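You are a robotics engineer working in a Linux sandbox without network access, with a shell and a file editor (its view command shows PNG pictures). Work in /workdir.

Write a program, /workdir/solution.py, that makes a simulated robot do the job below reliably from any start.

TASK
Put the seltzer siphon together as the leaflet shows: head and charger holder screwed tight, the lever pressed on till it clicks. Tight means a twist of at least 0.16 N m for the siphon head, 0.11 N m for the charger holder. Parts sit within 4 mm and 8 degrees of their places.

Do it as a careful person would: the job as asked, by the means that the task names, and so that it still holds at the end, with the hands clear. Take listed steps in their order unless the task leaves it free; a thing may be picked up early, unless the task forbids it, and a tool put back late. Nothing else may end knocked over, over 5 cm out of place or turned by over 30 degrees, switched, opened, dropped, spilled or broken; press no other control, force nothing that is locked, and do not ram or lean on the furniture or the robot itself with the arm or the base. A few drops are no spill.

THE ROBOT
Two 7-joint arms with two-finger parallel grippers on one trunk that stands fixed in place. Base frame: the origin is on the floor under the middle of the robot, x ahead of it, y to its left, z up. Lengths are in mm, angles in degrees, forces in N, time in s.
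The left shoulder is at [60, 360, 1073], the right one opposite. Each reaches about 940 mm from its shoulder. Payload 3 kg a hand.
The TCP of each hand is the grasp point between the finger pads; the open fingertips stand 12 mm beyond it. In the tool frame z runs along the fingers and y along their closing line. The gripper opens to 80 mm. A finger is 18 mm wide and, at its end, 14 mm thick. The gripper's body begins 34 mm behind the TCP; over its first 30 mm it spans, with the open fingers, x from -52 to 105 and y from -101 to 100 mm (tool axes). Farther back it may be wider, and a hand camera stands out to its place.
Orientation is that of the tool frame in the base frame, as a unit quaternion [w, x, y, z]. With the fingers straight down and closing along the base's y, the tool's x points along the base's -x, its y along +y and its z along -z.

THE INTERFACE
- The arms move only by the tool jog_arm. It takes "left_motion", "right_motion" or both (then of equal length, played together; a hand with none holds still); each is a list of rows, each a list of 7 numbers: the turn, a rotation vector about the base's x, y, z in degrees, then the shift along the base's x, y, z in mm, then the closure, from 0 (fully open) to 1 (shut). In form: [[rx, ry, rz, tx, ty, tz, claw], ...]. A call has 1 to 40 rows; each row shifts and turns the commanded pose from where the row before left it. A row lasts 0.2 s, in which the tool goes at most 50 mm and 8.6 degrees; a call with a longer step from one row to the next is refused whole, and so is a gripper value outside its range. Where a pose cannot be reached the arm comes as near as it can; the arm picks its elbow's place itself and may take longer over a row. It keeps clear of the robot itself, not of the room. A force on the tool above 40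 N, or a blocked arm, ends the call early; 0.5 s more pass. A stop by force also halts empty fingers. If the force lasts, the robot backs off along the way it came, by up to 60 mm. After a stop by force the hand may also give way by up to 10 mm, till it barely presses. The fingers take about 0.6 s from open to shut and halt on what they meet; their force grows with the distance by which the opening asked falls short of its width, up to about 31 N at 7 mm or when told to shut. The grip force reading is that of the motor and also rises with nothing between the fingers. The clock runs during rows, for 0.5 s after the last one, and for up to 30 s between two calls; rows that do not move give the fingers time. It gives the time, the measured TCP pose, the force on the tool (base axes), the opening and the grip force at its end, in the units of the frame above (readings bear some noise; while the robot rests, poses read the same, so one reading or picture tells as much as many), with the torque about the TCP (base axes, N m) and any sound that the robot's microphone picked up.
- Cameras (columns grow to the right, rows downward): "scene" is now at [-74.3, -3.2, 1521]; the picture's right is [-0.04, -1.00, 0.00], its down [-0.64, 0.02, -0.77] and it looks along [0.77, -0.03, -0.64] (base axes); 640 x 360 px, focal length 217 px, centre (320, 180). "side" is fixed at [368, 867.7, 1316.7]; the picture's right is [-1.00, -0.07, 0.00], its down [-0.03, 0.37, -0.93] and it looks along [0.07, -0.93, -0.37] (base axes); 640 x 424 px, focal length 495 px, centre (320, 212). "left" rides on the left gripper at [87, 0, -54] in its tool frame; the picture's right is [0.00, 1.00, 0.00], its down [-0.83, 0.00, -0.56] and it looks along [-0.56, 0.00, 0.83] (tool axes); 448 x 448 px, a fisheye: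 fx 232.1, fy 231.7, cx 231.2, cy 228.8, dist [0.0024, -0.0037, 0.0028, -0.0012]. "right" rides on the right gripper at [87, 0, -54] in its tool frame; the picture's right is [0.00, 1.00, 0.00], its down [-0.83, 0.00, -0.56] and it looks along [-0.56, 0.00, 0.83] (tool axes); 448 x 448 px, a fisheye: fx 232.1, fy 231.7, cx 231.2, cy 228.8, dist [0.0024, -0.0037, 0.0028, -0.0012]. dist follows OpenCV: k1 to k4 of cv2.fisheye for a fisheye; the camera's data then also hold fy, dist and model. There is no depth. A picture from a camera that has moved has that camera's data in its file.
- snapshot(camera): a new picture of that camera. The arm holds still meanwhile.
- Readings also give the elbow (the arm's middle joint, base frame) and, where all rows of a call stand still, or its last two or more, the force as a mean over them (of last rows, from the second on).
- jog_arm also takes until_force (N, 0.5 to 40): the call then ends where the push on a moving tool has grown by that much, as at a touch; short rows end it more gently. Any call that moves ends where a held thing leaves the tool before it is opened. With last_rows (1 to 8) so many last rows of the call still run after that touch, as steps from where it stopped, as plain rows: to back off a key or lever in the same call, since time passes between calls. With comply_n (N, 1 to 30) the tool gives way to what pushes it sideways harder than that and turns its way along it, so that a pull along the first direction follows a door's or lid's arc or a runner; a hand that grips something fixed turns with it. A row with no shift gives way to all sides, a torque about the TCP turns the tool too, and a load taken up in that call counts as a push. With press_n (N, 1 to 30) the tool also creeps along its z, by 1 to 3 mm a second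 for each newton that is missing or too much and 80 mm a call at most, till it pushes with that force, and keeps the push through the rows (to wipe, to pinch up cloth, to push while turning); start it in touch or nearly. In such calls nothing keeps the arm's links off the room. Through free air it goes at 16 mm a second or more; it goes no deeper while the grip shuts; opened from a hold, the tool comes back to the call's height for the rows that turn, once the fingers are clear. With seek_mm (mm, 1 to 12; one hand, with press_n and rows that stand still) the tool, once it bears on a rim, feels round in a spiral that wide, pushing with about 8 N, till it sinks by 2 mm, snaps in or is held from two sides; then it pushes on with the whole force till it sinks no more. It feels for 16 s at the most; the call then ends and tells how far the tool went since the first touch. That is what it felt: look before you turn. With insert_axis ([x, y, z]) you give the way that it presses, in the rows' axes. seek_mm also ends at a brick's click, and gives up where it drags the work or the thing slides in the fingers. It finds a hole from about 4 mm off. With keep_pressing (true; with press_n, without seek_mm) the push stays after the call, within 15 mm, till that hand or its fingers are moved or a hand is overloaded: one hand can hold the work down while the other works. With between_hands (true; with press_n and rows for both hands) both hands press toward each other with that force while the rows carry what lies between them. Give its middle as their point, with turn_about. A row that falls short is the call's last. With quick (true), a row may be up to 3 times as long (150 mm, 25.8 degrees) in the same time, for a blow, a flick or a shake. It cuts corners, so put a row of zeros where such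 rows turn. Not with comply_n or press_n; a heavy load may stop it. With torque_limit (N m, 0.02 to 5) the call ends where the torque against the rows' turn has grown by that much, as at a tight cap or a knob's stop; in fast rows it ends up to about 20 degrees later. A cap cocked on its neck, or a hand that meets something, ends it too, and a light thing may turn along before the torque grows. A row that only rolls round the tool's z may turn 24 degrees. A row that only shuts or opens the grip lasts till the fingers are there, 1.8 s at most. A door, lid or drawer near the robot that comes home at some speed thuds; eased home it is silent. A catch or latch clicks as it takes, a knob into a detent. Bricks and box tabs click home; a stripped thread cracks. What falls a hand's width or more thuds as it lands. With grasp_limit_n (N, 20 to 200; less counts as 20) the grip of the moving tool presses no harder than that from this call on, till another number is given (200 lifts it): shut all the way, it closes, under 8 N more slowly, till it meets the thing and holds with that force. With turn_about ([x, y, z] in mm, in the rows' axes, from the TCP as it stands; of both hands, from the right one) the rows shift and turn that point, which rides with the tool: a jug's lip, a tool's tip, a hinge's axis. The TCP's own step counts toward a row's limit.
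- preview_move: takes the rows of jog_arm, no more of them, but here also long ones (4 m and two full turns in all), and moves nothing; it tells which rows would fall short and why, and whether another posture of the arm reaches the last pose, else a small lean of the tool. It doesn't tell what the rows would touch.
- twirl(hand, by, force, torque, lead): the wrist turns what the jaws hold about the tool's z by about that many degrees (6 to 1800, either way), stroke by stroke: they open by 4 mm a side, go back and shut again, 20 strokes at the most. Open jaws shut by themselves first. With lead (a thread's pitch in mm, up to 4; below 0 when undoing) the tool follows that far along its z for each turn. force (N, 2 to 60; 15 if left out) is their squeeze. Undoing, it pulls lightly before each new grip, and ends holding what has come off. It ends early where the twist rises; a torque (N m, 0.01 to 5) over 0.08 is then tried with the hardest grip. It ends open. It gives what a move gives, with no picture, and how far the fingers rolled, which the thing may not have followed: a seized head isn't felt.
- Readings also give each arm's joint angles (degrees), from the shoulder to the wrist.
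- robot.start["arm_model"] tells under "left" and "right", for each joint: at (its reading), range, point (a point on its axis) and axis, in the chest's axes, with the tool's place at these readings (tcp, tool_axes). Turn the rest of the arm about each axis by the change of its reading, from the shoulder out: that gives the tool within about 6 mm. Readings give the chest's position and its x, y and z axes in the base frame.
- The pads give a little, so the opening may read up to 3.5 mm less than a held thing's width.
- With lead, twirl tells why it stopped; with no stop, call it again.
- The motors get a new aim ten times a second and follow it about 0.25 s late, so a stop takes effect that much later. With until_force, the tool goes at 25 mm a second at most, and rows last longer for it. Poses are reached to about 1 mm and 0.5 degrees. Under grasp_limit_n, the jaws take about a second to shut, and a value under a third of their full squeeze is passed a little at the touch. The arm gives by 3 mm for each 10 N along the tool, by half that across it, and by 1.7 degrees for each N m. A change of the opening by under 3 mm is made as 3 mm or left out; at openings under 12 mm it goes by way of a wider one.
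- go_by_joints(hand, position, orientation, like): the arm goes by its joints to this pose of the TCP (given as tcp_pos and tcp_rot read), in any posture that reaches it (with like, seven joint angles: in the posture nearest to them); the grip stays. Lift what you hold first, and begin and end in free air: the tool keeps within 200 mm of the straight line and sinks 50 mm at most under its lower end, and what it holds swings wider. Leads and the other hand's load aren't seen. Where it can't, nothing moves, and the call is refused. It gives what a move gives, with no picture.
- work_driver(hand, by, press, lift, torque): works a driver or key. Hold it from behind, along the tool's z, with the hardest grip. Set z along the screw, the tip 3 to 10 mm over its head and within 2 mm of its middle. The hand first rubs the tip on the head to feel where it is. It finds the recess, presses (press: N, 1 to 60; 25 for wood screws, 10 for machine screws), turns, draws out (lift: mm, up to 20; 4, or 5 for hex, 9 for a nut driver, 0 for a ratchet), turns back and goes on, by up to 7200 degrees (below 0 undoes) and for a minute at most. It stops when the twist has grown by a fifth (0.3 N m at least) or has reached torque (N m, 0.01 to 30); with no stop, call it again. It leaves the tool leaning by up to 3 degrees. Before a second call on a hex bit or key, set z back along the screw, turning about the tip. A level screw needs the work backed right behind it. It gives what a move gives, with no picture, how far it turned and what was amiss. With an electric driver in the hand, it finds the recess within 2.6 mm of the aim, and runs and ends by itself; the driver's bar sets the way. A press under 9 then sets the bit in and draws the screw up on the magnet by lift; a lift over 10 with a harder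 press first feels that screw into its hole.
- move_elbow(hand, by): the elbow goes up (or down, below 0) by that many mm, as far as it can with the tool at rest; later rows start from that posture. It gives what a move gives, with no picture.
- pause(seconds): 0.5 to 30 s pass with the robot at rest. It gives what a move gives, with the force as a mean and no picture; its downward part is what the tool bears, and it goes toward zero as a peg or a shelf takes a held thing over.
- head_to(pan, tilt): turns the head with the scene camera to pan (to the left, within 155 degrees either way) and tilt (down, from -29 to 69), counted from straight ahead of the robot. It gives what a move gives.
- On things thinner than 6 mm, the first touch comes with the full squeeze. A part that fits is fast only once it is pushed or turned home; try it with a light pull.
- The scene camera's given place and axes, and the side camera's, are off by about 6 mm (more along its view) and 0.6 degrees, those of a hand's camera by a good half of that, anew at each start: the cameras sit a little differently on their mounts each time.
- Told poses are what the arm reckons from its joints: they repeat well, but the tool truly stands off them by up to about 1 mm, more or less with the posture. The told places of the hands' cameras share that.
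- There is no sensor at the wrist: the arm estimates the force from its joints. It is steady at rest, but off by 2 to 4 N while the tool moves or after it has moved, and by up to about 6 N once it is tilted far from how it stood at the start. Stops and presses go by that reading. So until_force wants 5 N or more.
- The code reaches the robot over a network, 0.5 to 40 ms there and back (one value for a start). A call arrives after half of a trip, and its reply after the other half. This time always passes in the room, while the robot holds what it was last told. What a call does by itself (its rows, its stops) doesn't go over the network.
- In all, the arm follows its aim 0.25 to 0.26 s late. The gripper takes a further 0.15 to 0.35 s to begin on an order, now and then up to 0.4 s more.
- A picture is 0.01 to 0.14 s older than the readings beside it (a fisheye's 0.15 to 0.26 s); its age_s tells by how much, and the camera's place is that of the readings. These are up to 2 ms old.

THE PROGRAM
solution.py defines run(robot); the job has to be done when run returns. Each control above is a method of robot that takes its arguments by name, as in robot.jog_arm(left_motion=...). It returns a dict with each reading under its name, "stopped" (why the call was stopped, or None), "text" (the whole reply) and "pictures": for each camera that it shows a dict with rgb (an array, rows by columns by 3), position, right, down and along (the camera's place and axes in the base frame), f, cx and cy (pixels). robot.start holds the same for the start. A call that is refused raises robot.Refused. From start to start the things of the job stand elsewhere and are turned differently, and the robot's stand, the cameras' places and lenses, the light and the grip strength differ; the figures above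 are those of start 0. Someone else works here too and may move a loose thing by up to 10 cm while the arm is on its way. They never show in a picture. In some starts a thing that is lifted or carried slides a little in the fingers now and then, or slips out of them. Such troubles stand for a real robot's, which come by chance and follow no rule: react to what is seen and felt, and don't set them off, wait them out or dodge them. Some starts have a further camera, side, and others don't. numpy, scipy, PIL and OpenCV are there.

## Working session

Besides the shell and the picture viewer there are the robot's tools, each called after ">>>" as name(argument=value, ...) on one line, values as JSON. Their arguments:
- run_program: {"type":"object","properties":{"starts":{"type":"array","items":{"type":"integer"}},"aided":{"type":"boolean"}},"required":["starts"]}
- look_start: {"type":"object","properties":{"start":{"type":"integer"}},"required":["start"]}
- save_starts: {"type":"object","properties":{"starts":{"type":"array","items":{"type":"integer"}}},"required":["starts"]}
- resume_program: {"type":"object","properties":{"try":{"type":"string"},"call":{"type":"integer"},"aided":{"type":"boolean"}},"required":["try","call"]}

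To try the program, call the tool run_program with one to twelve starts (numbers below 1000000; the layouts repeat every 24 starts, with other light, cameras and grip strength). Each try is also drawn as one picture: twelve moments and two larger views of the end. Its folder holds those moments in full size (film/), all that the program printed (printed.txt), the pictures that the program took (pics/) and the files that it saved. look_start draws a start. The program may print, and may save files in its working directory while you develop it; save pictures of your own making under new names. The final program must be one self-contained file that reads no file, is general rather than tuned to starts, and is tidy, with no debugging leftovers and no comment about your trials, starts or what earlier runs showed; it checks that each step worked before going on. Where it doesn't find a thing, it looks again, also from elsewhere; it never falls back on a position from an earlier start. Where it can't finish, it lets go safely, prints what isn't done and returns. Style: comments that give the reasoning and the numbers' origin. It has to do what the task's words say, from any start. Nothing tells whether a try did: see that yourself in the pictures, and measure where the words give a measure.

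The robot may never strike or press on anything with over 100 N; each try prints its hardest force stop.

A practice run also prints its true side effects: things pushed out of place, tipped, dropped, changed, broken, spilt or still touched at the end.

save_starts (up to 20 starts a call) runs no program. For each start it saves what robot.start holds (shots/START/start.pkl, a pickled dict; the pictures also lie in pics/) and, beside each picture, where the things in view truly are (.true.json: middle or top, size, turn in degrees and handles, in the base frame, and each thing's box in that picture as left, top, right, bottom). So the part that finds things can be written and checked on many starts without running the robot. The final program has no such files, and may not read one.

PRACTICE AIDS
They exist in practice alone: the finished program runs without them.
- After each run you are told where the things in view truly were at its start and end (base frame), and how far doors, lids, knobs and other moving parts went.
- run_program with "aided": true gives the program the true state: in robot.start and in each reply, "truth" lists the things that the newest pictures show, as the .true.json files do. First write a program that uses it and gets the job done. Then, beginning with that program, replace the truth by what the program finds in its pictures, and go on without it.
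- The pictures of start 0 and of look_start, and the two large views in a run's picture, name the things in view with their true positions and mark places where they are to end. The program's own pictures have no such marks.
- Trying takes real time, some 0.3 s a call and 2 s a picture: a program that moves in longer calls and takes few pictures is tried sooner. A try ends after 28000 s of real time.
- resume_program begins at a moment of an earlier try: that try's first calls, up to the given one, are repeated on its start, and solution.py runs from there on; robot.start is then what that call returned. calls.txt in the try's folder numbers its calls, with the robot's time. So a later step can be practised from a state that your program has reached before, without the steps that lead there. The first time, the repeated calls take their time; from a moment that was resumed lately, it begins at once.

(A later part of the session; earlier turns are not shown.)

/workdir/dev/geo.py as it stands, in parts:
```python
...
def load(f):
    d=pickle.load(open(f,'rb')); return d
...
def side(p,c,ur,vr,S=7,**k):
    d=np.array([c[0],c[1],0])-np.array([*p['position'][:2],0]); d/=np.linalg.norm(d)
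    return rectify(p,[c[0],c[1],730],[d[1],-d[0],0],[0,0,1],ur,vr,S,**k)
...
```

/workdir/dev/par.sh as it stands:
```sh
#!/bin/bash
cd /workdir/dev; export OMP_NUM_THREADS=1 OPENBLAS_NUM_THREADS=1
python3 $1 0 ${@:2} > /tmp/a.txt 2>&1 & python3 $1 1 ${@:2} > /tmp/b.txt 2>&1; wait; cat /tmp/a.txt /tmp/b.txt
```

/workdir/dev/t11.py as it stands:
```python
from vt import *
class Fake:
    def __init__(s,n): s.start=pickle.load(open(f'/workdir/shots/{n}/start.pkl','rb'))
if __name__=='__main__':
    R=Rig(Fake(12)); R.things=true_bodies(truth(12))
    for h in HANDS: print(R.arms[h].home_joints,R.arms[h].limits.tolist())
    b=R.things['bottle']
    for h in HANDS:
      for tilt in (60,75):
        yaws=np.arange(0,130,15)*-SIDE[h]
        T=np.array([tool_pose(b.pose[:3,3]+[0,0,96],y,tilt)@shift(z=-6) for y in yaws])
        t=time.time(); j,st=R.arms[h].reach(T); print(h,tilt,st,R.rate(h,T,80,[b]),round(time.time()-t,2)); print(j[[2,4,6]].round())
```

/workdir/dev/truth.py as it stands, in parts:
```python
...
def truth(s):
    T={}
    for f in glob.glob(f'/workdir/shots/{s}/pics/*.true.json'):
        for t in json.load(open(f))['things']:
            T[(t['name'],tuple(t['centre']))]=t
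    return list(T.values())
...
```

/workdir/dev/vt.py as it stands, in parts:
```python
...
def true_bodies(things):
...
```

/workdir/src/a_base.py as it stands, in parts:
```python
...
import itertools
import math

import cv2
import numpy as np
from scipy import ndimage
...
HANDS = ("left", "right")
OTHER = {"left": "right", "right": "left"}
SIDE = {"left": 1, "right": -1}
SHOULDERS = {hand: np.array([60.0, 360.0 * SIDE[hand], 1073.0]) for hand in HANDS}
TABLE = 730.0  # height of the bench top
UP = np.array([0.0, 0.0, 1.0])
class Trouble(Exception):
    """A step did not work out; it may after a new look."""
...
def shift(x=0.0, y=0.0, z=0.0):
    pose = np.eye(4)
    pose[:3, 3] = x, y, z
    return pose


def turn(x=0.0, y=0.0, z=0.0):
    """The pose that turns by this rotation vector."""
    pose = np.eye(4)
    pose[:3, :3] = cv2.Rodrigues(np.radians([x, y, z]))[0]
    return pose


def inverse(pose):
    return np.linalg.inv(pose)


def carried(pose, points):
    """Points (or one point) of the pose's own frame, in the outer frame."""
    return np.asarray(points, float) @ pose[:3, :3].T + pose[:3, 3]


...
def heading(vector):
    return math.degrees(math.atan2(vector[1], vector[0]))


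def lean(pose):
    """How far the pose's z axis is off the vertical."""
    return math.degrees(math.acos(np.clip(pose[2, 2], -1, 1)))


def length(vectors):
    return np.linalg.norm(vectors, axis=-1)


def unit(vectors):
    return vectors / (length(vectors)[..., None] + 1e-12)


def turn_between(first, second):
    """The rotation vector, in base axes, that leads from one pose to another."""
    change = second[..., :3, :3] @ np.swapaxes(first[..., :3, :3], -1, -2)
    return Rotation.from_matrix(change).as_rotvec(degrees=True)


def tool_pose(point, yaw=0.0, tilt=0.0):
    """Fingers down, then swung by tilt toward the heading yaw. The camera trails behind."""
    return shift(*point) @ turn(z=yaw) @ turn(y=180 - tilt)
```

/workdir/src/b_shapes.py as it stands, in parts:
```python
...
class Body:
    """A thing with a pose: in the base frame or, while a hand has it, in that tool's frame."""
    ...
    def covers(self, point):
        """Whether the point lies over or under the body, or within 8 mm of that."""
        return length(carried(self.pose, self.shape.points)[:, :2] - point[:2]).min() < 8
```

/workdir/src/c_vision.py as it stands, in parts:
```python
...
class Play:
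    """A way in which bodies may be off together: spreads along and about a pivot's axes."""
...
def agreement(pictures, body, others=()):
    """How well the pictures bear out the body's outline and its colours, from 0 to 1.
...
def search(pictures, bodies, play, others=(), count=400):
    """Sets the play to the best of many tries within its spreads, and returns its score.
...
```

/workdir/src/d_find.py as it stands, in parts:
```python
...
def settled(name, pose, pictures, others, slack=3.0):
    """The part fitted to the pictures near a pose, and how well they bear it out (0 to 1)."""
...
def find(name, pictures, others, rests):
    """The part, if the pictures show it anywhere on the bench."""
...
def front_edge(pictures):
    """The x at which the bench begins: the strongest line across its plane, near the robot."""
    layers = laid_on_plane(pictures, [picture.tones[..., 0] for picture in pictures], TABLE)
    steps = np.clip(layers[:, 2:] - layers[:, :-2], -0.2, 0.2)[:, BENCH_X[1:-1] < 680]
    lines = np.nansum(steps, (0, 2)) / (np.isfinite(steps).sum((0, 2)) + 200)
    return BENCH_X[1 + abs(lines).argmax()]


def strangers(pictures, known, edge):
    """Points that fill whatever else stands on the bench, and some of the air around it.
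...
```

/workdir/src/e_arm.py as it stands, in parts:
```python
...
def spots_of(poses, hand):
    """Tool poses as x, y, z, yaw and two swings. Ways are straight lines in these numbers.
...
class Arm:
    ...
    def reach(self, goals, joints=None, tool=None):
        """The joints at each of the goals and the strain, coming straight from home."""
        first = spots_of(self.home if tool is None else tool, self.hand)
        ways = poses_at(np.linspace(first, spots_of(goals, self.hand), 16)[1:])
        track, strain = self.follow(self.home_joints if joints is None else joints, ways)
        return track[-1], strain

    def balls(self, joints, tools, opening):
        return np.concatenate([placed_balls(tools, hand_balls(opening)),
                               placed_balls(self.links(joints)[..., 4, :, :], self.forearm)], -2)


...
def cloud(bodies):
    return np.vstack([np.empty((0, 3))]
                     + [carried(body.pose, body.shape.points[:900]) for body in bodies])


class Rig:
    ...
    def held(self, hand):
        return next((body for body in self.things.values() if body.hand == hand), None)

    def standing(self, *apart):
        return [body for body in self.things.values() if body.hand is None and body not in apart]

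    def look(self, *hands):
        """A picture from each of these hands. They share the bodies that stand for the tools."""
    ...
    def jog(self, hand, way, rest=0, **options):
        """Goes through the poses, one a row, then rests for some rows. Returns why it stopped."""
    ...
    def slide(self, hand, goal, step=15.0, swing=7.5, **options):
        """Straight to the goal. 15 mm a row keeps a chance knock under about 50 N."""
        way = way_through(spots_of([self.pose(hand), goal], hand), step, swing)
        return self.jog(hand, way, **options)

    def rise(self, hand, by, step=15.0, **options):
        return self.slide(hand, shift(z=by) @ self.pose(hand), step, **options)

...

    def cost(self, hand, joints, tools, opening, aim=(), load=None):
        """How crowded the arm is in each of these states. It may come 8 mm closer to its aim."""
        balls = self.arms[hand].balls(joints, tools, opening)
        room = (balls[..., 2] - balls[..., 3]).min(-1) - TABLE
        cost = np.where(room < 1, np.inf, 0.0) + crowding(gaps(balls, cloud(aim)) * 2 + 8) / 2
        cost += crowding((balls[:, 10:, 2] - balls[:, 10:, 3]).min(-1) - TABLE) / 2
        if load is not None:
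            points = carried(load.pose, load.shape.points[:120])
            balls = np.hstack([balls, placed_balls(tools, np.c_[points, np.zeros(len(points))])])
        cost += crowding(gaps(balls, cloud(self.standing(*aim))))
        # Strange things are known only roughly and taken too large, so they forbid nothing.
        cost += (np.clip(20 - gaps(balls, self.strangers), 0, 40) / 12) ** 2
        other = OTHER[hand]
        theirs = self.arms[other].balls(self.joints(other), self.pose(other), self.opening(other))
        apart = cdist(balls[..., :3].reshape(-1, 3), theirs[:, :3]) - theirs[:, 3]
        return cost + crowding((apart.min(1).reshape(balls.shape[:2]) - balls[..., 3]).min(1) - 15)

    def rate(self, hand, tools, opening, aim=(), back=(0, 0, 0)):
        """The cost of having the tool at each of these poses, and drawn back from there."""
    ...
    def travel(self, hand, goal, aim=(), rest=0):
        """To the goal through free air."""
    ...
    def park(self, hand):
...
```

```bash
cd /workdir && python3 - <<'EOF'
import re
p='src/a_base.py'; s=open(p).read()
s=s.replace("import math\n\n","import math\nfrom typing import NamedTuple\n\n")
open(p,'w').write(s)
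p='src/e_arm.py'; s=open(p).read()
s=s.replace('''        return next((body for body in self.things.values() if body.hand == hand), None)''','''        return [body for body in self.things.values() if body.hand == hand]''')
s=s.replace('''opening, aim=(), load=None):''','''opening, aim=(), load=()):''')
s=s.replace('''        if load is not None:
            points = carried(load.pose, load.shape.points[:120])
''','''        for body in load:
            points = carried(body.pose, body.shape.points[:120])
''')
open(p,'w').write(s)
EOF
cat > src/f_bench.py <<'EOF'

# ---------------------------------------------------------------------------- knowing the bench

# Where each hand looks from (x, y) and the yaws of its pictures. Several yaws at one place
# tell how the camera sits on the hand.
STATIONS = {"left": [((690, 150), (75, 0, -100)), ((730, 0), (-160,))],
            "right": [((690, -330), (-75, 0, 100)), ((740, -170), (160,))]}
LOOKOUT = 1050.0  # the fingers then pass 45 mm over the finished siphon
LANDMARKS = ("bottle", "rack", "seal")  # plain to find even with a camera that is off
LOOSE = ("tube", "sleeve", "head", "holder", "charger", "lever")  # each masks the later ones


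class Bench(Rig):
    """Finds the things and keeps track of them."""

    def __init__(self, robot):
        super().__init__(robot)
        self.built, self.edge, self.calibrated = ["bottle"], None, False

    @property
    def siphon(self):
        return [self.things[name] for name in self.built if name in self.things]

    def tour(self, aside):
        """Pictures of the whole bench by the empty hands, a list for each station."""
        stations = []
        for hand in HANDS:
            if not self.held(hand):
                self.park(OTHER[hand])
                self.grip(hand, 80)
                for point, yaws in STATIONS[hand]:
                    stations.append([])
                    for yaw in yaws:
                        self.travel(hand, tool_pose((*np.add(point, aside), LOOKOUT), yaw), rest=2)
                        stations[-1] += self.look(hand)
                self.park(hand)
        return stations

    def survey(self, wanted):
        """Finds all things anew. While a wanted one is missing it looks again from elsewhere."""
        for aside in ((0, 0), (-80, -130), (-40, 130)):
            stations = self.tour(aside)
            pictures = sum(stations, [])
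            if not self.calibrated:
                self.mounts_by_fingers(pictures)
            missing = [name for name in LANDMARKS if not self.spot(name, pictures)]
            self.adjust(stations, LANDMARKS)
            missing += [name for name in LOOSE if not self.spot(name, pictures)]
            self.calibrated = True
            self.edge = front_edge(pictures)
            self.strangers = strangers(pictures, self.standing(), self.edge)
            if not set(missing) & {"bottle", *wanted}:
                break
        return missing

    def mounts_by_fingers(self, pictures):
        """A camera may sit 9 mm off its told place; the hand's own fingers show by how much."""
        for hand, mount in self.mounts.items():
            own = [picture for picture in pictures if picture.hand == hand]
            search(own, lambda picture: picture.fingers[picture.hand],
                   Play([mount], [10, 10, 8, 0, 0, 0], mount.pose), count=2000)
            fit(own, [], [Play([mount], [3, 3, 3, 0.1, 0.1, 0.1])])

    def adjust(self, stations, names):
        """Fits these things to all pictures at once, and at first the cameras' mounts too."""
        bodies = [self.things[name] for name in names if self.things.get(name) in self.standing()
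                  and name not in self.built[1:]]
        plays = [Play(self.siphon if body in self.siphon else [body], [3, 3, 0, 0, 0, 2])
                 for body in bodies]
        plays += [Play([picture.tools[picture.hand] for picture in station],
                       [0.5, 0.5, 0.5, 0.05, 0.05, 0.05]) for station in stations]
        if not self.calibrated:
            plays += [Play([mount], [3, 3, 3, 0.4, 0.4, 0.4]) for mount in self.mounts.values()]
        fit(sum(stations, []), bodies, plays, self.standing())

    def spot(self, name, pictures):
        """Finds a thing where it was, in the rack, or else anywhere. Tells whether it did."""
        old = self.things.get(name)
        if name in self.built[1:] or old is not None and old.hand:
            return True
        with_it = {"bottle": self.built, "rack": IN_RACK, "seal": ["peg"]}.get(name, ())
        others = self.standing(old, *map(self.things.get, with_it))
        poses = [] if old is None else [old.pose]
        if "rack" in self.things:
            poses += [self.things["rack"].pose @ place for place in IN_RACK.get(name, ())]
        body, score = max((settled(name, pose, pictures, others) for pose in poses),
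                          key=lambda each: each[1], default=(None, 0))
        if score < FOUND:
            body = find(name, pictures, others, RESTS[name])
        if name == "bottle" and old is not None:
            if body is not None:
                self.siphon_moved(body.pose[:3, 3] - old.pose[:3, 3], pictures)
        elif body is None:
            self.things.pop(name, None)
        else:
            self.things[name] = body
            if name == "seal" and abs(body.pose[2, 3] - TABLE - SEAL_ON_PEG[2, 3]) < 2:
                self.things["peg"] = Body(SHAPES["peg"], body.pose @ inverse(SEAL_ON_PEG))
        return body is not None

    def siphon_moved(self, by, pictures):
        """The bottle is round, so only a head on it can tell whether it has been turned too."""
        for body in self.siphon:
            body.pose = shift(*by) @ body.pose
        if "head" in self.built:
            head, others = self.things["head"], self.standing(self.things["head"])
            best = max((settled("head", head.pose @ turn(z=yaw), pictures, others, 6)
                        for yaw in range(0, 360, 15)), key=lambda each: each[1])[0]
            yaw = turn_between(head.pose, best.pose)[2]
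            Play(self.siphon, [0, 0, 0, 0, 0, 1]).set(yaw)

    def confirm(self, name, hand):
        """Fits a thing to a close picture by this hand, which makes up for that arm's own error."""
        old = self.things[name]
        group = self.siphon if name in self.built else [old]
        body, score = settled(name, old.pose, self.look(hand), self.standing(old))
        if score < FOUND:
            raise Trouble(f"the {name} isn't where it was")
        change = body.pose @ inverse(old.pose)
        for each in group:
            each.pose = change @ each.pose

    def watch(self, hand, point):
        """Brings this hand's camera to see the point from the side, across the other's view.

        From 260 mm the two grippers can't meet, whichever way they are turned.
        """
        across = heading(point - (self.pose(OTHER[hand]) @ self.mounts[OTHER[hand]].pose)[:3, 3])
        tools, costs = [], []
        for yaw, away, up, tilt in itertools.product(
                -SIDE[hand] * np.arange(-20, 150, 20), (260, 310, 360), (50, 110), (25, 45)):
            eye = point + carried(turn(z=yaw), (-away, 0, up))
            tools.append(tool_pose(eye, yaw, tilt) @ shift(*-self.mounts[hand].pose[:3, 3]))
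            costs.append(away / 50 + up / 150 + 3 * math.cos(math.radians(yaw - across)) ** 2)
        self.travel(hand, tools[np.argmin(costs + self.rate(hand, tools, 80))], rest=2)

    def sight(self, hand, body=None):
        """Fits the siphon, and a part that the hand holds over it, to a picture by each hand.

        The result is true for the working arm: the watching one is taken to be the one that
        is off. Returns the pictures.
        """
        pictures = self.look(hand, OTHER[hand])
        siphon, others = self.siphon, list(self.things.values())
        stance = [pictures[1].tools[OTHER[hand]]]
        search(pictures, lambda _: siphon, Play(siphon, [4, 4, 0, 0, 0, 0]), others)
        plays = [Play(siphon, [3, 3, 0.6, 0, 0, 3]), Play(stance, [1.2, 1.2, 1.2, 0.15, 0.15, 0.15])]
        if body is not None:
            # Between the pads a part can slide and swing, but not shift from one to the other.
            pivot = turn(y=math.degrees(math.atan2(body.pose[0, 2], body.pose[2, 2])))
            search(pictures, lambda _: [body], Play([body], [4, 0, 7, 0, 6, 0], pivot), others, 2000)
            plays.append(Play([body], [3, 0.4, 3, 0.6, 3, 3], pivot))
        fit(pictures, siphon + self.held(hand), plays, others, (4, 2, 2))
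        if agreement(pictures, self.things["bottle"], others) < FOUND:
            raise Trouble("the bottle isn't where it was")
        if body is not None and agreement(pictures, body, others) < FOUND:
            raise Trouble("the part doesn't sit in the fingers as it did")
        return pictures
EOF
cat > src/g_job.py <<'EOF'

# ---------------------------------------------------------------------------- handling the parts

class Grip(NamedTuple):
    """A way to take a part. Point and lines are in the part's own frame."""
    point: tuple  # what comes between the pads
    depth: float  # how far that is beyond the TCP; the pads end at 12
    width: float  # what the opening then reads
    lines: tuple  # the directions in which the jaws may close
    tilts: tuple  # how far the hand may lean, about that direction
    floor: float = -np.inf  # the fingertips stay above this height on the standing part

    @property
    def opening(self):
        return min(self.width + 24, 80)


def level(*yaws):
    return tuple(tuple(turn(z=yaw)[:3, 0]) for yaw in yaws)


AROUND = level(*range(0, 360, 15))
STEEP, LEANING = (0, 12, -12), (0, 12, -12, 24, -24, 35, -35)
SLANTED = LEANING + (45, -45, 55, -55)
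# From the side, with 10 mm between camera and bench and between gripper and spout.
HOLD = Grip((0, 0, 99), 6, 61.4, AROUND, (75,))
# The first grip puts a part on. A second one serves to bring it within better reach.
GRIPS = {
    "bottle": [HOLD, Grip((0, 0, 168), 2, 34.7, AROUND, LEANING)],
    "sleeve": [Grip((0, 0, 57), 3, 31.5, AROUND, LEANING)],
    "seal": [Grip((0, 0, 2.5), 8, 31.9, AROUND, STEEP)],
    "tube": [Grip((0, 0, 171), 6, 11.2, AROUND, LEANING, 165)],
    "head": [Grip((0, 0, 32), 3, 45.9, level(43, 137, 223, 317), LEANING)],  # past spout and socket
    "lever": [Grip((0, 0, 9), 6, 18.3, level(90, 270), LEANING),
              Grip((-21.5, 0, 6), 8, 61.5, level(0, 180), LEANING)],
    "charger": [Grip((0, 0, 50), 3, 17.4, AROUND, LEANING)],
    "holder": [Grip((0, 0, 37), 3.5, 31.3, AROUND, SLANTED),
               Grip((0, 0, 28.5), 3, 57, ((0, 0, 1), (0, 0, -1)), LEANING)],
}


class Seat(NamedTuple):
    """Where and how a part goes on. Heights are counted from its place in the finished siphon."""
    base: str
    point: tuple  # that place, in the frame of the base
    stops: tuple  # the heights at which it is lined up, each 5 mm before a rim has to pass another
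    push: float  # the force (N) with which it is set down
    let_go: float  # it has to get this low before the fingers open
    rest: float = 0.0  # where it then sits: on the start of its thread, if it has one


SEATS = {
    "sleeve": Seat("bottle", (0, 0, 123), (60,), 7, 20),  # the fingertips meet the neck first
    "seal": Seat("bottle", (0, 0, 182), (7,), 7, 5),
    "tube": Seat("bottle", (0, 0, 27), (165,), 30, 4),
    "head": Seat("bottle", (0, 0, 166), (44, 29), 7, 9, 6.4),
    "lever": Seat("head", (0, 0, 54), (15,), 32, 4),
    "charger": Seat("head", (0, SOCKET, 22), (33,), 7, 10),
    "holder": Seat("head", (0, SOCKET, 37), (55, 18), 7, 8, 4.3),
}


class Plan(NamedTuple):
    cost: float = np.inf
    hand: str = None
    grip: Grip = None
    grasp: np.ndarray = None  # the tool's pose in the part's frame
    place: np.ndarray = None


def slant(tools):
    """The cost of leaning: a hand that points straight down is the most exact."""
    return (np.degrees(np.arccos(np.clip(-tools[..., 2, 2], -1, 1))) / 30) ** 2


def grasps(grip, pose):
    """The tool poses that take a part, which has this pose, with this grip."""
    tools = []
    floor = max(TABLE + 2, pose[2, 3] + grip.floor if lean(pose) < 20 else 0)
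    for line, tilt in itertools.product(np.array(grip.lines) @ pose[:3, :3].T, grip.tilts):
        if abs(line[2]) < 0.15:
            tool = tool_pose(carried(pose, grip.point), heading(line) - 90, tilt)
            tool = tool @ shift(z=-grip.depth)
            tips = carried(tool, [(9, 0, 12), (-9, 0, 12)])[:, 2].min()
            tools.append(shift(z=max(floor - tips, 0)) @ tool)
    return np.reshape(tools, (-1, 4, 4))


def approach(grip, tools):
    """From where the hand comes to a grasp: from above the low things, or from the side."""
    if grip is HOLD:
        return -60 * unit(tools[..., :3, 2] * (1, 1, 0))
    return np.maximum(TABLE + 90 - tools[..., 2, 3:], 45) * UP


def all_round(pose, step=20):
    """The pose, turned to all sides about the vertical through its origin."""
    there = shift(*pose[:3, 3])
    return np.array([there @ turn(z=yaw) @ inverse(there) @ pose for yaw in range(0, 360, step)])


class Handling(Bench):
    """Takes parts up and sets them down."""

    def group(self, name):
        return self.siphon if name == "bottle" else [self.things[name]]

    def supports(self, body):
        return [other for other in self.standing(body) if other.covers(body.middle)]

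    def plan(self, name, pose, grips, places, lift, aim=(), extra=0.0):
        """The best way to take a part from the pose to one of the places, coming from above."""
        known, group = self.things, self.group(name)
        there = [Body(body.shape, pose @ inverse(group[0].pose) @ body.pose) for body in group]
        self.things = {key: body for key, body in known.items() if body not in group}
        picks, best, tried = [], Plan(), set()
        for hand, grip in itertools.product(HANDS, grips):
            tools = grasps(grip, pose)
            costs = slant(tools) + self.rate(hand, tools, grip.opening,
                                             there + self.supports(there[0]), approach(grip, tools))
            picks += [Plan(cost, hand, grip, inverse(pose) @ tool) for cost, tool in zip(costs, tools)]
        for pick in sorted(picks, key=lambda each: each.cost):
            # Where any turn of the place will do, grasps that differ only by a turn end alike.
            kind = (pick.hand, pick.grip, *pick.grasp[2 if len(places) > 1 else 0, :3].round(2))
            if pick.cost < best.cost and kind not in tried:
                tried.add(kind)
                best = min(best, self.placing(pick, places, lift, aim, extra), key=lambda each: each.cost)
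        self.things = known
        return best

    def placing(self, pick, places, lift, aim=(), extra=0.0):
        """The plan, carried on to the best of the places."""
        tools = places @ pick.grasp
        # With its camera toward its own shoulder the wrist has the most room to turn.
        outward = unit((tools[:, :3, 3] - SHOULDERS[pick.hand]) * (1, 1, 0))
        costs = (extra + slant(tools) + (1 + (tools[:, :3, 0] * outward).sum(1)) / 2
                 + self.rate(pick.hand, tools, pick.grip.opening, aim, lift * UP))
        return pick._replace(cost=pick.cost + costs.min(), place=places[costs.argmin()])

    def close_on(self, name, hand, grip, grasp):
        """Brings the hand to the grasp and shuts it."""
        body = self.things[name]
        aim = [body, *self.supports(body), *(self.siphon if name in self.built else ())]
        self.closure[hand] = 1 - grip.opening / 80
        back = shift(*approach(grip, body.pose @ grasp))
        self.travel(hand, back @ body.pose @ grasp, aim, rest=2)
        self.confirm(name, hand)
        self.retreats[hand] = back
        self.slide(hand, back @ body.pose @ grasp)
        if self.slide(hand, body.pose @ grasp, 5, until_force=10, rest=1):
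            raise Trouble(f"the hand met something on its way to the {name}")
        self.confirm(name, hand)  # it may have been moved at the last moment
        self.slide(hand, body.pose @ grasp)
        self.grip(hand, 0)
        if abs(self.opening(hand) - grip.width) > 3.5:
            raise Trouble(f"the fingers didn't close on the {name} as they should")

    def take(self, name, plan):
        self.close_on(name, plan.hand, plan.grip, plan.grasp)
        change = inverse(self.things[name].pose @ plan.grasp)
        for body in self.group(name):
            body.pose, body.hand = change @ body.pose, plan.hand
        self.grips[plan.hand] = plan.grip

    def check_hold(self, hand):
        if abs(self.opening(hand) - self.grips[hand].width) > 7:
            raise Trouble("the part has slipped out of the fingers")

    def lift(self, name, plan):
        """Takes the part and lifts it clear of what it stood in or on."""
        body = self.things[name]
        top = cloud(self.supports(body))[:, 2].max(initial=TABLE) if name != "bottle" else TABLE
        height = top - cloud([body])[:, 2].min() + 15
        self.take(name, plan)
        if self.rise(plan.hand, height, 10):
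            raise Trouble(f"the {name} didn't come up")
        self.retreats[plan.hand] = None
        self.check_hold(plan.hand)

    def let_go(self, hand):
        """Opens the hand and draws it back. What it had stays where it is."""
        for body in self.held(hand):
            body.pose, body.hand = self.pose(hand) @ body.pose, None
        if self.closure[hand] == 1:
            self.grip(hand, self.opening(hand) + 20)
        self.draw_back(hand)

    def draw_back(self, hand):
        back, self.retreats[hand] = self.retreats[hand], None
        if back is not None and self.slide(hand, back @ self.pose(hand), 12, rest=1):
            raise Trouble(f"the {hand} hand is caught")

    def sink(self, hand, by, force):
        """Straight down, ever more slowly, till the force is met. Tells whether it was."""
        shares = 1 - np.linspace(1, 0, min(math.ceil(by / 1.5), 40) + 1)[1:] ** 1.5
        return self.jog(hand, [shift(z=-by * share) @ self.pose(hand) for share in shares],
                        until_force=force)

    def set_down(self, name, plan):
        """Sets what the hand has down on the bench."""
        hand, body = plan.hand, self.things[name]
        goal = plan.place @ inverse(body.pose)
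        self.travel(hand, shift(z=15) @ goal)
        self.check_hold(hand)
        self.retreats[hand] = shift(*approach(plan.grip, goal))
        if not self.sink(hand, 25, 7):
            raise Trouble(f"the {name} found nothing to stand on")
        self.let_go(hand)

    def spots(self, name, room):
        """Points of the bench and their costs: the best lie free and near to both arms."""
        points = np.mgrid[self.edge + 60:800:20, -300:301:20, TABLE:TABLE + 1].reshape(3, -1).T
        points = np.vstack([(*self.things[name].pose[:2, 3], TABLE), points])
        # Straight down, a hand gets 770 mm from its shoulder.
        far = np.max([length((points - SHOULDERS[hand])[:, :2]) for hand in HANDS], 0)
        costs = (np.maximum(far - 690, 0) / 30) ** 2
        for key, body in self.things.items():
            if body not in self.group(name):
                apart = cdist(points[:, :2], cloud([body])[:300, :2]).min(1)
                costs += (np.maximum((room if key in GRIPS else 70) - apart, 0) / 35) ** 2
                costs[1:][apart[1:] < 55] = np.inf
        apart = cdist(points[:, :2], self.strangers[:, :2]).min(1, initial=np.inf)
        return points, costs + (np.maximum(80 - apart, 0) / 15) ** 2

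    def restage(self, name, seats, lift):
        """Lays a part where, and turned so that, it can be taken with the grip that puts it on."""
        points, costs = self.spots(name, 150)
        point, middle = points[1 + costs[1:].argmin()], SHAPES[name].middle
        places = np.concatenate([all_round(shift(*point[:2]), 45) @ shift(*-carried(rest, middle)[:2])
                                 @ rest for rest in RESTS[name]])
        onward = [min(self.plan(name, place, GRIPS[name][:1], seats, lift, self.siphon).cost, 30)
                  for place in places]
        plan = self.plan(name, self.things[name].pose, GRIPS[name], places, 15, extra=np.array(onward))
        if plan.cost == np.inf:
            raise Trouble(f"the {name} is out of reach")
        self.lift(name, plan)
        self.set_down(name, plan)
        self.park(plan.hand)


# ---------------------------------------------------------------------------- the job

class Job(Handling):
    def __init__(self, robot):
        super().__init__(robot)
        self.retreats, self.grips = dict.fromkeys(HANDS), dict.fromkeys(HANDS)
        self.turned = {"head": 0.0, "holder": 0.0}

    def holding(self, pose):
        """The best way to hold the bottle from the side, if it has this pose, for each hand."""
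        tools = grasps(HOLD, pose)
        known, there = self.things, Body(SHAPES["bottle"], pose)
        self.things = {name: body for name, body in known.items() if name not in self.built}
        costs = {hand: self.rate(hand, tools, 80, [there], approach(HOLD, tools)) for hand in HANDS}
        self.things = known
        return [Plan(cost.min(), hand, HOLD, inverse(pose) @ tools[cost.argmin()])
                for hand, cost in costs.items()]

    def make_room(self, name):
        """Moves the bottle, if need be, to where both hands can work on it and round it."""
        bottle = self.things[name]
        points, costs = self.spots(name, 130)
        costs[1:] += 3 + length(points[1:] - points[0]) / 200
        chosen = np.argsort(costs)[:12]
        places = np.array([shift(*points[n] - points[0]) @ bottle.pose for n in chosen])
        costs = costs[chosen] + [min(plan.cost for plan in self.holding(place)) / 2 for place in places]
        if chosen[costs.argmin()] != 0:
            grips = GRIPS[name][:2 if len(self.built) == 1 else 1]  # the neck is free only at first
            plan = self.plan(name, bottle.pose, grips, np.concatenate([all_round(place, 45) for place in places]), 15, extra=np.repeat(costs, 8))
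            if plan.cost == np.inf:
                raise Trouble("the bottle can't be brought to a free place")
            self.lift(name, plan)
            self.set_down(name, plan)
            Play(self.siphon, [0, 0, 1, 0, 0, 0]).set(TABLE - bottle.pose[2, 3])
            self.confirm(name, plan.hand)
            self.park(plan.hand)

    def seat(self, name, pose=None):
        """The part's place on the siphon. All but the lever keep the turn that they come with."""
        place = self.things[SEATS[name].base].pose @ shift(*SEATS[name].point)
        if name == "lever" or pose is None:
            return place
        return shift(*place[:3, 3]) @ turn(z=heading(pose[:3, 0]))

    def fetch(self, name):
        """Gets the part into a hand and over its seat. Returns that hand."""
        body, lift = self.things[name], SEATS[name].stops[0] + 20
        seats = all_round(self.seat(name), 360 if name == "lever" else 20)
        if body.hand:
            plan = self.placing(Plan(0, body.hand, self.grips[body.hand], inverse(body.pose)),
                                seats, lift, self.siphon)
        else:
            plan = self.plan(name, body.pose, GRIPS[name][:1], seats, lift, self.siphon)
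            if plan.cost > 20:
                self.restage(name, seats, lift)
                plan = self.plan(name, body.pose, GRIPS[name][:1], seats, lift, self.siphon)
        if plan.cost == np.inf:
            raise Trouble(f"no hand can put the {name} on")
        if not body.hand:
            self.lift(name, plan)
        self.travel(plan.hand, shift(z=lift) @ plan.place @ plan.grasp)
        self.check_hold(plan.hand)
        return plan.hand

    def height(self, name):
        """How far the part is above its seat."""
        body = self.things[name]
        pose = self.pose(body.hand) @ body.pose if body.hand else body.pose
        return pose[2, 3] - self.seat(name)[2, 3]

    def line_up(self, name, hand, within):
        """Looks and corrects till the part hangs straight over its seat."""
        body = self.things[name]
        for _ in range(4):
            self.sight(hand, body)
            pose = self.pose(hand) @ body.pose
            goal = shift(z=self.height(name)) @ self.seat(name, pose)
            if self.slide(hand, goal @ inverse(body.pose), 5, 2):
                break
            if length(goal[:3, 3] - pose[:3, 3]) < within:
                return
        raise Trouble(f"the {name} can't be lined up")

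    def put(self, name):
        seat, body = SEATS[name], self.things[name]
        hand = self.fetch(name)
        self.grip(OTHER[hand], 80)
        self.watch(OTHER[hand], self.seat(name)[:3, 3] + seat.stops[0] * UP)
        top = self.pose(hand)[2, 3]
        try:
            for stop in seat.stops:
                self.line_up(name, hand, 5)
                if self.height(name) > stop + 1 and self.rise(hand, stop - self.height(name), 4, until_force=8, rest=2):
                    raise Trouble(f"the {name} met something above its seat")
            self.line_up(name, hand, 1)
            # The arm gives by 0.6 mm for each newton, so it aims that much lower.
            self.sink(hand, self.height(name) + 0.6 * seat.push + 3, seat.push)
            clicked = self.now.get("heard")
        finally:
            self.retreats[hand] = shift(z=top - self.pose(hand)[2, 3])
        if self.height(name) > seat.let_go:
            raise Trouble(f"the {name} stuck {self.height(name):.0f} mm above its seat")
        self.retreats[hand] = shift(z=45)
        self.let_go(hand)
        body.pose = shift(z=seat.rest) @ self.seat(name, body.pose)
        self.inspect(name, hand, seat.rest)
        if name == "lever" and not clicked:
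            raise Trouble("the lever didn't click")
        self.built.append(name)
        for hidden in {"head": ("sleeve", "seal", "tube"), "holder": ("charger",)}.get(name, ()):
            del self.things[hidden]
        self.park(OTHER[hand])
        self.park(hand)

    def inspect(self, name, hand, height):
        """Makes sure that the part sits on its seat, at this height."""
        body, others = self.things[name], self.standing()
        pictures = self.sight(hand)
        search(pictures, lambda _: [body], Play([body], [2, 2, 4, 0, 0, 0]), others)
        fit(pictures, [body], [Play([body], [2, 2, 2, 1, 1, 3], shift(*carried(body.pose, GRIPS[name][0].point)))], others, (3, 2))
        off = carried(body.pose, GRIPS[name][0].point) - carried(self.seat(name), GRIPS[name][0].point) - height * UP
        if agreement(pictures, body, others) < FOUND or length(off) > 3 or lean(body.pose) > 6:
            raise Trouble(f"the {name} doesn't sit in its place")

    def screw(self, name):
        body, grip = self.things[name], GRIPS[name][0]._replace(tilts=(0,))
        if name == "holder":  # the fingers go round above the lever
            grip = grip._replace(point=(0, 0, 47))
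        bottle = self.things["bottle"]
        plan = min((plan._replace(cost=plan.cost + self.stroke_start(name, OTHER[plan.hand], grip).cost)
                    for plan in self.holding(bottle.pose)), key=lambda each: each.cost)
        if plan.cost == np.inf:
            raise Trouble("the bottle can't be held where it stands")
        self.close_on("bottle", plan.hand, HOLD, plan.grasp)
        hand, tight = OTHER[plan.hand], False
        for _ in range(8):
            self.close_on(name, hand, grip, self.stroke_start(name, hand, grip).grasp)
            tight = self.stroke(name, hand)
            self.let_go(hand)
            if tight:
                break
        self.park(hand)
        self.let_go(plan.hand)
        self.park(plan.hand)
        if not tight:
            raise Trouble(f"the {name} doesn't get tight")

    def stroke_start(self, name, hand, grip):
        """The grasp from which the wrist can best make half a turn clockwise."""
        pose = self.things[name].pose
        tools = grasps(grip, pose)
        middle = heading(pose[:3, 3] - SHOULDERS[hand]) - 45 * SIDE[hand]
        tool = tools[abs(spots_of(tools, hand)[:, 3] - middle - 90).argmin()]
        strain = self.arms[hand].reach(np.array([tool, tool @ turn(z=180), shift(z=45) @ tool]))[1]
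        return Plan(strain.max(), hand, grip, inverse(pose) @ tool)

    def twist(self, hand):
        return (self.now[hand + "_moment"][2] - self.now[OTHER[hand] + "_moment"][2]) / 2

    def roll(self, name, hand, by, step, **options):
        before = self.pose(hand)
        stopped = self.slide(hand, before @ turn(z=by), swing=step, **options)
        done = -turn_between(before, self.pose(hand))[2]
        self.turned[name] += done
        body = self.things[name]
        body.pose = body.pose @ turn(z=-done) @ shift(z=-min(done / 720 * SEATS[name].rest, self.height(name)))
        return stopped

    def stroke(self, name, hand):
        """Turns by half a turn at most. Tells whether the part has come tight."""
        idle, end = self.twist(hand), self.turned[name] + 180
        tight = False
        while self.turned[name] < end - 3 and not tight:
            step = 4 if self.turned[name] < 600 else 2
            if self.roll(name, hand, min(end - self.turned[name], 23 * step), step, press_n=4, torque_limit=0.45):
                for _ in range(8):
                    self.roll(name, hand, 1.5, 1, rest=2)
                    tight = self.twist(hand) - idle > 0.35
                    if tight:
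                        self.slide(hand, self.pose(hand) @ turn(z=-2))
                        break
        self.rise(hand, 2)
        return tight

    def recover(self, name):
        """Frees the hands as far as that is safe, and looks at the bench anew."""
        for hand in sorted(HANDS, key=lambda each: -self.pose(each)[2, 3]):
            if self.held(hand) and self.opening(hand) > 3:
                self.draw_back(hand)
            else:
                self.let_go(hand)
            self.park(hand)
        missing = set(self.survey([name] if self.calibrated else LANDMARKS + LOOSE)) & {"bottle", name}
        if missing:
            raise Trouble(f"the {missing.pop()} is nowhere to be seen")


STEPS = [(Job.make_room, "bottle"), (Job.put, "sleeve"), (Job.put, "seal"), (Job.put, "tube"),
         (Job.put, "head"), (Job.screw, "head"), (Job.put, "lever"), (Job.put, "charger"),
         (Job.put, "holder"), (Job.screw, "holder")]
ATTEMPTS = 4


def run(robot):
    job = Job(robot)
    for number, (step, name) in enumerate(STEPS):
        for attempt in range(ATTEMPTS):
            try:
                if attempt or not number:
                    job.recover(name)
                step(job, name)
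                break
            except (Trouble, robot.Refused) as trouble:
                print(f"{name}: {trouble}")
        else:
            print("not done:", [(step.__name__, name) for step, name in STEPS[number:]])
            return
    print("The siphon is put together.")
EOF
cat > dev/t12.py <<'EOF'
# offline planning with the true poses
from t11 import *
def fakejob(n):
    J=Job(Fake(n)); J.things=true_bodies(truth(n)); J.now=dict(J.now)
    for h in HANDS:
        J.now[h+'_tcp_pos']=J.arms[h].home[:3,3]; J.now[h+'_tcp_rot']=[0,0,1,0]; J.now[h+'_joint angles']=J.arms[h].home_joints
    J.edge=min(b.pose[0,3] for b in J.things.values())-60 if n else 590
    J.edge=float(np.clip(J.edge,525,590))
    pts=[np.array(t['centre'])+[30*np.cos(a),30*np.sin(a),z] for t in truth(n) if 'coupe' in t['name'] for a in np.arange(0,6.3,.5) for z in(-40,0,44)]
    J.strangers=np.reshape(pts,(-1,3)); return J
def say(p,pose): 
    if p.cost==np.inf: return 'INF'
    t=pose@p.grasp; return '%s%.0f/%d'%(p.hand[0],p.cost,round(np.degrees(np.arccos(min(1,-t[2,2])))))
if __name__=='__main__':
  for n in range(24)[int(sys.argv[1])::2]:
    J=fakejob(n); t=time.time(); out=[]
    def lift(name,plan): out.append('[%s %s->%s]'%(name,say(plan,J.things[name].pose),plan.place[:2,3].round()))
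    def down(name,plan): J.things[name].pose=plan.place
    J.lift=lift; J.set_down=down; J.confirm=J.park=lambda *a:None
    try:
        J.make_room('bottle')
        for name in SEATS:
            body,l=J.things[name],SEATS[name].stops[0]+20; seats=all_round(J.seat(name),360 if name=='lever' else 20)
            p=J.plan(name,body.pose,GRIPS[name][:1],seats,l,J.siphon)
            if p.cost>20: out.append(say(p,body.pose)); J.restage(name,seats,l); p=J.plan(name,body.pose,GRIPS[name][:1],seats,l,J.siphon)
            out.append(name[:3]+' '+say(p,body.pose)); body.pose=seats[0] if p.place is None else p.place; J.built.append(name)
            if name in('head','holder'): out.append('hold'+str([round(float(p.cost),1) for p in J.holding(J.things['bottle'].pose)]))
    except Trouble as e: out.append(str(e))
    print(n,'%ds'%(time.time()-t),*out,flush=True)
EOF
dev/par.sh t12.py
```

```text
0 5s [bottle r7/0->[650.  40.]] sle l4/24 sea r0/12 tub l0/12 hea r1/0 hold[inf, 1.6] lev r0/0 cha l5/35 INF the holder is out of reach
2 2s INF the sleeve is out of reach
4 2s [bottle r7/0->[585. 140.]] sle l6/24 sea r0/0 tub l1/12 hea r1/0 hold[inf, 1.8] lev r0/0 cha r0/0 hol r5/45 hold[inf, 1.7]
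6 2s [bottle r11/12->[634. 120.]] sle l3/24 sea r2/12 tub l0/12 hea r1/0 hold[inf, 2.9] INF the lever is out of reach
8 4s [bottle r9/0->[649. -40.]] sle r2/24 sea r2/12 tub l0/12 hea r1/0 hold[inf, 1.6] lev r2/24 cha l1/12 INF [holder r32/24->[669. 140.]] hol INF hold[inf, 1.6]
10 2s [bottle r10/0->[643. -80.]] INF the sleeve is out of reach
12 1s sle l4/12 INF the seal is out of reach
14 1s sle l2/12 sea l3/12 tub l0/0 hea r1/0 hold[inf, 1.7] lev r0/0 cha r1/24 hol r7/24 hold[inf, 1.6]
16 5s [bottle r8/0->[ 585. -140.]] sle l2/12 sea r0/12 tub l0/0 hea r1/12 hold[inf, 1.8] lev r1/12 cha r0/0 INF the holder is out of reach
18 1s sle l2/12 INF the seal is out of reach
20 2s [bottle r8/0->[650. 100.]] sle l2/12 sea r0/0 tub l0/0 hea r1/12 hold[inf, 1.7] lev r1/0 cha r0/0 hol r6/24 hold[inf, 1.7]
22 3s [bottle r8/0->[627.  80.]] INF the sleeve is out of reach
1 2s [bottle r7/12->[ 607. -100.]] sle l3/24 sea r0/12 tub l0/12 hea r0/0 hold[inf, 1.6] INF [lever r3/24->[592. 105.]] lev r0/0 cha r0/12 hol r6/24 hold[inf, 1.6]
3 1s sle l4/24 sea r0/0 tub l0/0 hea r0/0 hold[inf, 1.7] lev r0/0 cha r2/24 hol r5/45 hold[inf, 1.7]
5 3s [bottle r17/12->[730.   0.]] sle l3/24 sea r2/12 tub l0/12 hea r1/12 hold[inf, 1.7] INF [lever r5/24->[635. 125.]] lev r1/0 cha r1/24 hol r5/35 hold[inf, 1.6]
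7 4s [bottle r6/0->[ 620. -100.]] sle l2/24 sea r0/0 tub l0/12 hea r1/0 hold[inf, 1.6] lev r0/0 cha r1/24 INF [holder r23/24->[680.  60.]] hol r17/24 hold[inf, 1.6]
9 2s INF the sleeve is out of reach
11 2s [bottle r5/0->[629. -20.]] sle l2/12 sea r0/0 tub r0/12 hea r0/0 hold[inf, 1.7] lev r0/0 cha r0/0 hol r5/45 hold[inf, 1.7]
13 1s [bottle r7/0->[596. 120.]] sle l2/24 sea r0/0 tub l0/0 hea r0/0 hold[inf, 1.6] lev r4/0 cha l2/24 hol r5/45 hold[inf, 1.6]
15 1s sle l3/24 INF the seal is out of reach
17 2s [bottle r4/0->[650.   0.]] sle r5/24 sea r0/0 tub r0/12 hea r1/0 hold[inf, 1.7] lev r3/12 cha l3/12 hol r5/35 hold[inf, 1.7]
19 6s [bottle r7/0->[595. 120.]] sle l3/24 sea r0/0 tub l0/12 hea r0/0 hold[inf, 1.7] lev r0/0 cha r0/0 INF [holder r7/24->[575. -40.]] hol r5/35 hold[inf, 1.7]
21 2s [bottle r12/0->[ 628. -140.]] sle l2/24 sea r0/12 tub l0/12 hea r1/0 hold[inf, 1.6] INF the lever is out of reach
23 5s [bottle r12/0->[ 645. -120.]] sle l2/24 sea r0/0 tub l0/12 hea r0/0 hold[inf, 1.6] lev r4/35 cha r4/35 INF the holder is out of reach
```

```bash
cd /workdir/dev && cat > t13.py <<'EOF'
from t12 import *
J=fakejob(12); b=J.things['bottle']
for h in HANDS:
    print(J.arms[h].home_joints,J.arms[h].limits.tolist())
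    yaws=np.arange(30,150,15)*-SIDE[h]
    T=np.array([tool_pose(b.pose[:3,3]+[0,0,99],y,75)@shift(z=-6) for y in yaws])
    j,st=J.arms[h].reach(T); print(h,st); print(j.round())
def why(n,name,h):
    J=fakejob(n); b=J.things[name]; g=GRIPS[name][0]; T=grasps(g,b.pose); aim=[b]+J.supports(b)
    j,st=J.arms[h].reach(T); c=J.cost(h,j,T,g.opening,aim)
    print(n,name,b.pose[:3,3],length((b.pose[:3,3]-SHOULDERS[h])[:2]),len(aim)); k=len(g.tilts)
    print(g.tilts); print(np.where(np.isfinite(st),st,-1).reshape(-1,k).T.round()); print(np.where(np.isfinite(c),c,-1).reshape(-1,k).T.round())
why(2,'sleeve','left'); why(12,'seal','left')
EOF
python3 t13.py
```

```text
[  3.91 -19.39  -8.48 136.28  -3.15  62.94  -2.64] [[-164.0, 164.0], [-99.0, 99.0], [-164.0, 164.0], [36.0, 174.0], [-164.0, 164.0], [-33.0, 179.0], [-209.0, 119.0]]
left [ inf  inf 0.32 0.03 0.02 0.01 0.   2.48]
[[  18.   67.   28.  104.    7.  -64.  -28.]
 [  21.   63.   14.  105.  -16.  -59.   -9.]
 [  45.   42.  -14.  109.  146.   54. -155.]
 [  40.   45.  -14.  105.  126.   62. -149.]
 [  39.   49.  -17.   98.  111.   72. -143.]
 [  34.   55.  -15.   87.   96.   82. -139.]
 [  29.   63.  -13.   70.   83.   92. -135.]
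 [  23.   80.   -9.   40.   72.  106. -127.]]
[ -0.31 -19.17  -4.49 136.23  -1.66  62.9   -3.83] [[-164.0, 164.0], [-99.0, 99.0], [-164.0, 164.0], [36.0, 174.0], [-164.0, 164.0], [-33.0, 179.0], [-209.0, 119.0]]
right [ inf  inf 0.1  0.06 0.03 0.01 0.   0.  ]
[[  32.   57.   -8.  120.   -4.  -72.    7.]
 [  80.   56.  -54.  127.  167.   69. -135.]
 [  48.   40.  -30.  123.  139.   70. -151.]
 [  38.   42.  -25.  117.  119.   76. -150.]
 [  30.   45.  -22.  108.  102.   83. -148.]
 [  25.   51.  -19.   96.   88.   91. -146.]
 [  20.   58.  -15.   81.   75.  100. -143.]
 [  17.   68.  -12.   61.   65.  110. -140.]]
2 sleeve [845.  64. 750.] 838.9523228408156 2
(0, 12, -12, 24, -24, 35, -35)
[[-1. -1. -1. -1. -1. -1. -1. -1. -1. -1. -1. -1. -1. -1. -1. -1. -1. -1. -1. -1. -1. -1. -1. -1.]
 [-1. -1. -1. -1. -1. -1. -1. -1. -1. -1. -1.  2.  2. -1. -1. -1. -1. -1. -1. -1. -1. -1. -1. -1.]
 [ 2. -1. -1. -1. -1. -1. -1. -1. -1. -1. -1. -1. -1. -1. -1. -1. -1. -1. -1. -1. -1. -1. -1.  2.]
 [-1. -1. -1. -1. -1. -1. -1. -1.  1.  0.  0.  0.  0.  0.  0.  1. -1. -1. -1. -1. -1. -1. -1. -1.]
 [ 0.  0.  0.  2. -1. -1. -1. -1. -1. -1. -1. -1. -1. -1. -1. -1. -1. -1. -1. -1.  3. -1.  1.  0.]
 [-1. -1. -1. -1. -1. -1. -1. -1.  0.  0.  0.  0.  0.  0.  0.  0. -1. -1. -1. -1. -1. -1. -1. -1.]
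 [ 0.  0.  0.  0. -1. -1. -1. -1. -1. -1. -1. -1. -1. -1. -1. -1. -1. -1. -1. -1.  0. -1.  0.  0.]]
[[-1. -1. -1. -1. -1. -1. -1. -1.  4. -1. -1. -1. -1. -1. -1.  4.  4. -1. -1. -1.  4.  4. -1. -1.]
 [-1. -1.  3.  2.  2.  3.  3. -1.  2.  3. -1. -1. -1. -1. -1. -1. -1. -1. -1. -1. -1. -1. -1. -1.]
 [-1. -1. -1. -1. -1. -1. -1. -1. -1. -1. -1. -1. -1. -1. -1.  3. -1. -1. -1. -1. -1.  3. -1. -1.]
 [-1.  2.  1.  0.  0.  0.  0.  0. -1. -1. -1. -1. -1. -1. -1. -1. -1. -1. -1. -1. -1. -1. -1. -1.]
 [-1. -1. -1. -1. -1. -1. -1. -1. -1. -1. -1. -1. -1.  2.  1.  3. -1. -1. -1. -1. -1. -1. -1. -1.]
 [-1.  2.  1.  0.  0.  0.  0.  0. -1. -1. -1. -1. -1. -1. -1. -1. -1. -1. -1. -1. -1. -1. -1. -1.]
 [-1. -1. -1. -1. -1. -1. -1. -1. -1. -1. -1. -1. -1.  2.  1. -1. -1. -1. -1. -1. -1. -1. -1. -1.]]
12 seal [765. 150. 750.] 735.6119901143537 2
(0, 12, -12)
[[ 0.  0.  0.  0.  0.  0.  0.  0.  0.  0.  0.  0.  0.  0.  0.  0.  0.  0.  0.  0.  2. -1. -1.  0.]
 [ 0.  0.  0.  0.  0.  0.  0.  0.  0.  0.  0.  0.  0.  0.  0.  0.  0.  0.  0.  1. -1. -1. -1.  1.]
 [ 0.  0.  0.  0.  0.  0.  0.  0.  0.  0.  0.  0.  0.  0.  0.  0.  0.  0.  0.  0.  0.  2. -1.  0.]]
[[-1. -1. -1. -1. -1. -1. -1. -1. -1. -1. -1. -1. -1. -1. -1. -1. -1. -1. -1. -1. -1. -1. -1. -1.]
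 [-1. -1. -1. -1. -1. -1. -1. -1. -1. -1. -1. -1. -1. -1. -1. -1. -1. -1. -1. -1. -1. -1. -1. -1.]
 [-1. -1. -1. -1. -1. -1. -1. -1. -1. -1. -1. -1. -1. -1. -1. -1. -1. -1. -1. -1. -1. -1. -1. -1.]]
```

```bash
cd /workdir/dev && cat > t13.py <<'EOF'
from t12 import *
def terms(J,h,T,opening):
    j,st=J.arms[h].reach(T[None]); balls=J.arms[h].balls(j,T[None],opening)[0]
    print(h,'strain',st,j.round(),'table',(balls[:,2]-balls[:,3]-TABLE).min().round(1),(balls[:,2]-balls[:,3]).argmin())
    for k,b in J.things.items():
        d=cdist(balls[:,:3],cloud([b])).min(1)-balls[:,3]
        if d.min()<25: print('  ',k,d.min().round(1),'ball',d.argmin(),carried(inverse(T),balls[d.argmin(),:3]).round())
if __name__=='__main__':
    J=fakejob(12); b=J.things['bottle']
    terms(J,'left',tool_pose(b.pose[:3,3]+[0,0,99],-65,75)@shift(z=-6),80)
    terms(J,'right',tool_pose(b.pose[:3,3]+[0,0,99],65,75)@shift(z=-6),80)
    terms(J,'left',tool_pose(J.things['seal'].pose[:3,3]+[0,0,10.5]),56)
    print({k:b.pose[:3,3] for k,b in J.things.items()})
    for h in HANDS: print(J.arms[h].points,J.arms[h].axes,J.arms[h].forearm[:3])
EOF
python3 t13.py
```

```text
left strain [0.17] [[  37.   42.   -7.  108.  137.   54. -156.]] table -158.7 48
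   bottle 5.6 ball 20 [  0.   0. -55.]
   charger -44.0 ball 45 [ 82.  37. -77.]
right strain [0.08] [[  44.   40.  -28.  121.  132.   72. -151.]] table 7.7 33
   bottle 5.5 ball 20 [  0.   0. -55.]
left strain [0.] [[17. 58. -0. 75.  0. 47. 16.]] table -84.9 48
   sleeve 4.9 ball 56 [-52.  63. -94.]
   seal 12.6 ball 0 [ 3. 35.  5.]
   tube -11.8 ball 45 [-69. -20. -56.]
   rack -49.3 ball 46 [-107.  -32.  -18.]
   peg 17.7 ball 1 [-3. 35.  5.]
{'bottle': array([633., -67., 730.]), 'sleeve': array([844., 221., 750.]), 'seal': array([765., 150., 750.]), 'tube': array([864., 170., 736.]), 'charger': array([612.,  60., 730.]), 'head': array([ 726.64, -130.94,  730.  ]), 'lever': array([ 634.06, -212.47,  730.  ]), 'holder': array([ 792.99, -283.98,  746.  ]), 'rack': array([864., 170., 730.]), 'peg': array([765., 150., 730.])}
[[  60.24  359.88 1073.1 ]
 [  60.24  359.88 1073.1 ]
 [   9.75  371.7  1384.8 ]
 [  87.14  346.47 1398.3 ]
 [ 441.79  233.62 1272.9 ]
 [ 441.79  233.62 1272.9 ]
 [ 525.58  207.29 1165.8 ]] [[ 0.    0.   -1.  ]
 [ 0.23  0.97  0.  ]
 [ 0.16 -0.04 -0.99]
 [ 0.31  0.95  0.01]
 [-0.82  0.26  0.51]
 [ 0.3   0.95  0.  ]
 [ 0.   -0.    1.  ]] [[ 441.79  233.62 1272.9    58.  ]
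 [ 486.88  219.44 1244.78   58.  ]
 [ 531.97  205.26 1216.66   58.  ]]
[[  59.96 -360.12 1073.1 ]
 [  59.96 -360.12 1073.1 ]
 [  17.75 -364.71 1386.2 ]
 [  97.96 -348.94 1397.3 ]
 [ 475.09 -276.39 1315.1 ]
 [ 475.09 -276.39 1315.1 ]
 [ 561.6  -259.92 1208.1 ]] [[ 0.    0.    1.  ]
 [-0.11  0.99  0.  ]
 [-0.13 -0.01  0.99]
 [-0.19  0.98 -0.01]
 [ 0.9   0.17 -0.41]
 [-0.19  0.98  0.  ]
 [ 0.    0.   -1.  ]] [[ 475.09 -276.39 1315.1    58.  ]
 [ 425.8  -285.74 1337.64   58.  ]
 [ 376.51 -295.08 1360.19   58.  ]]
```

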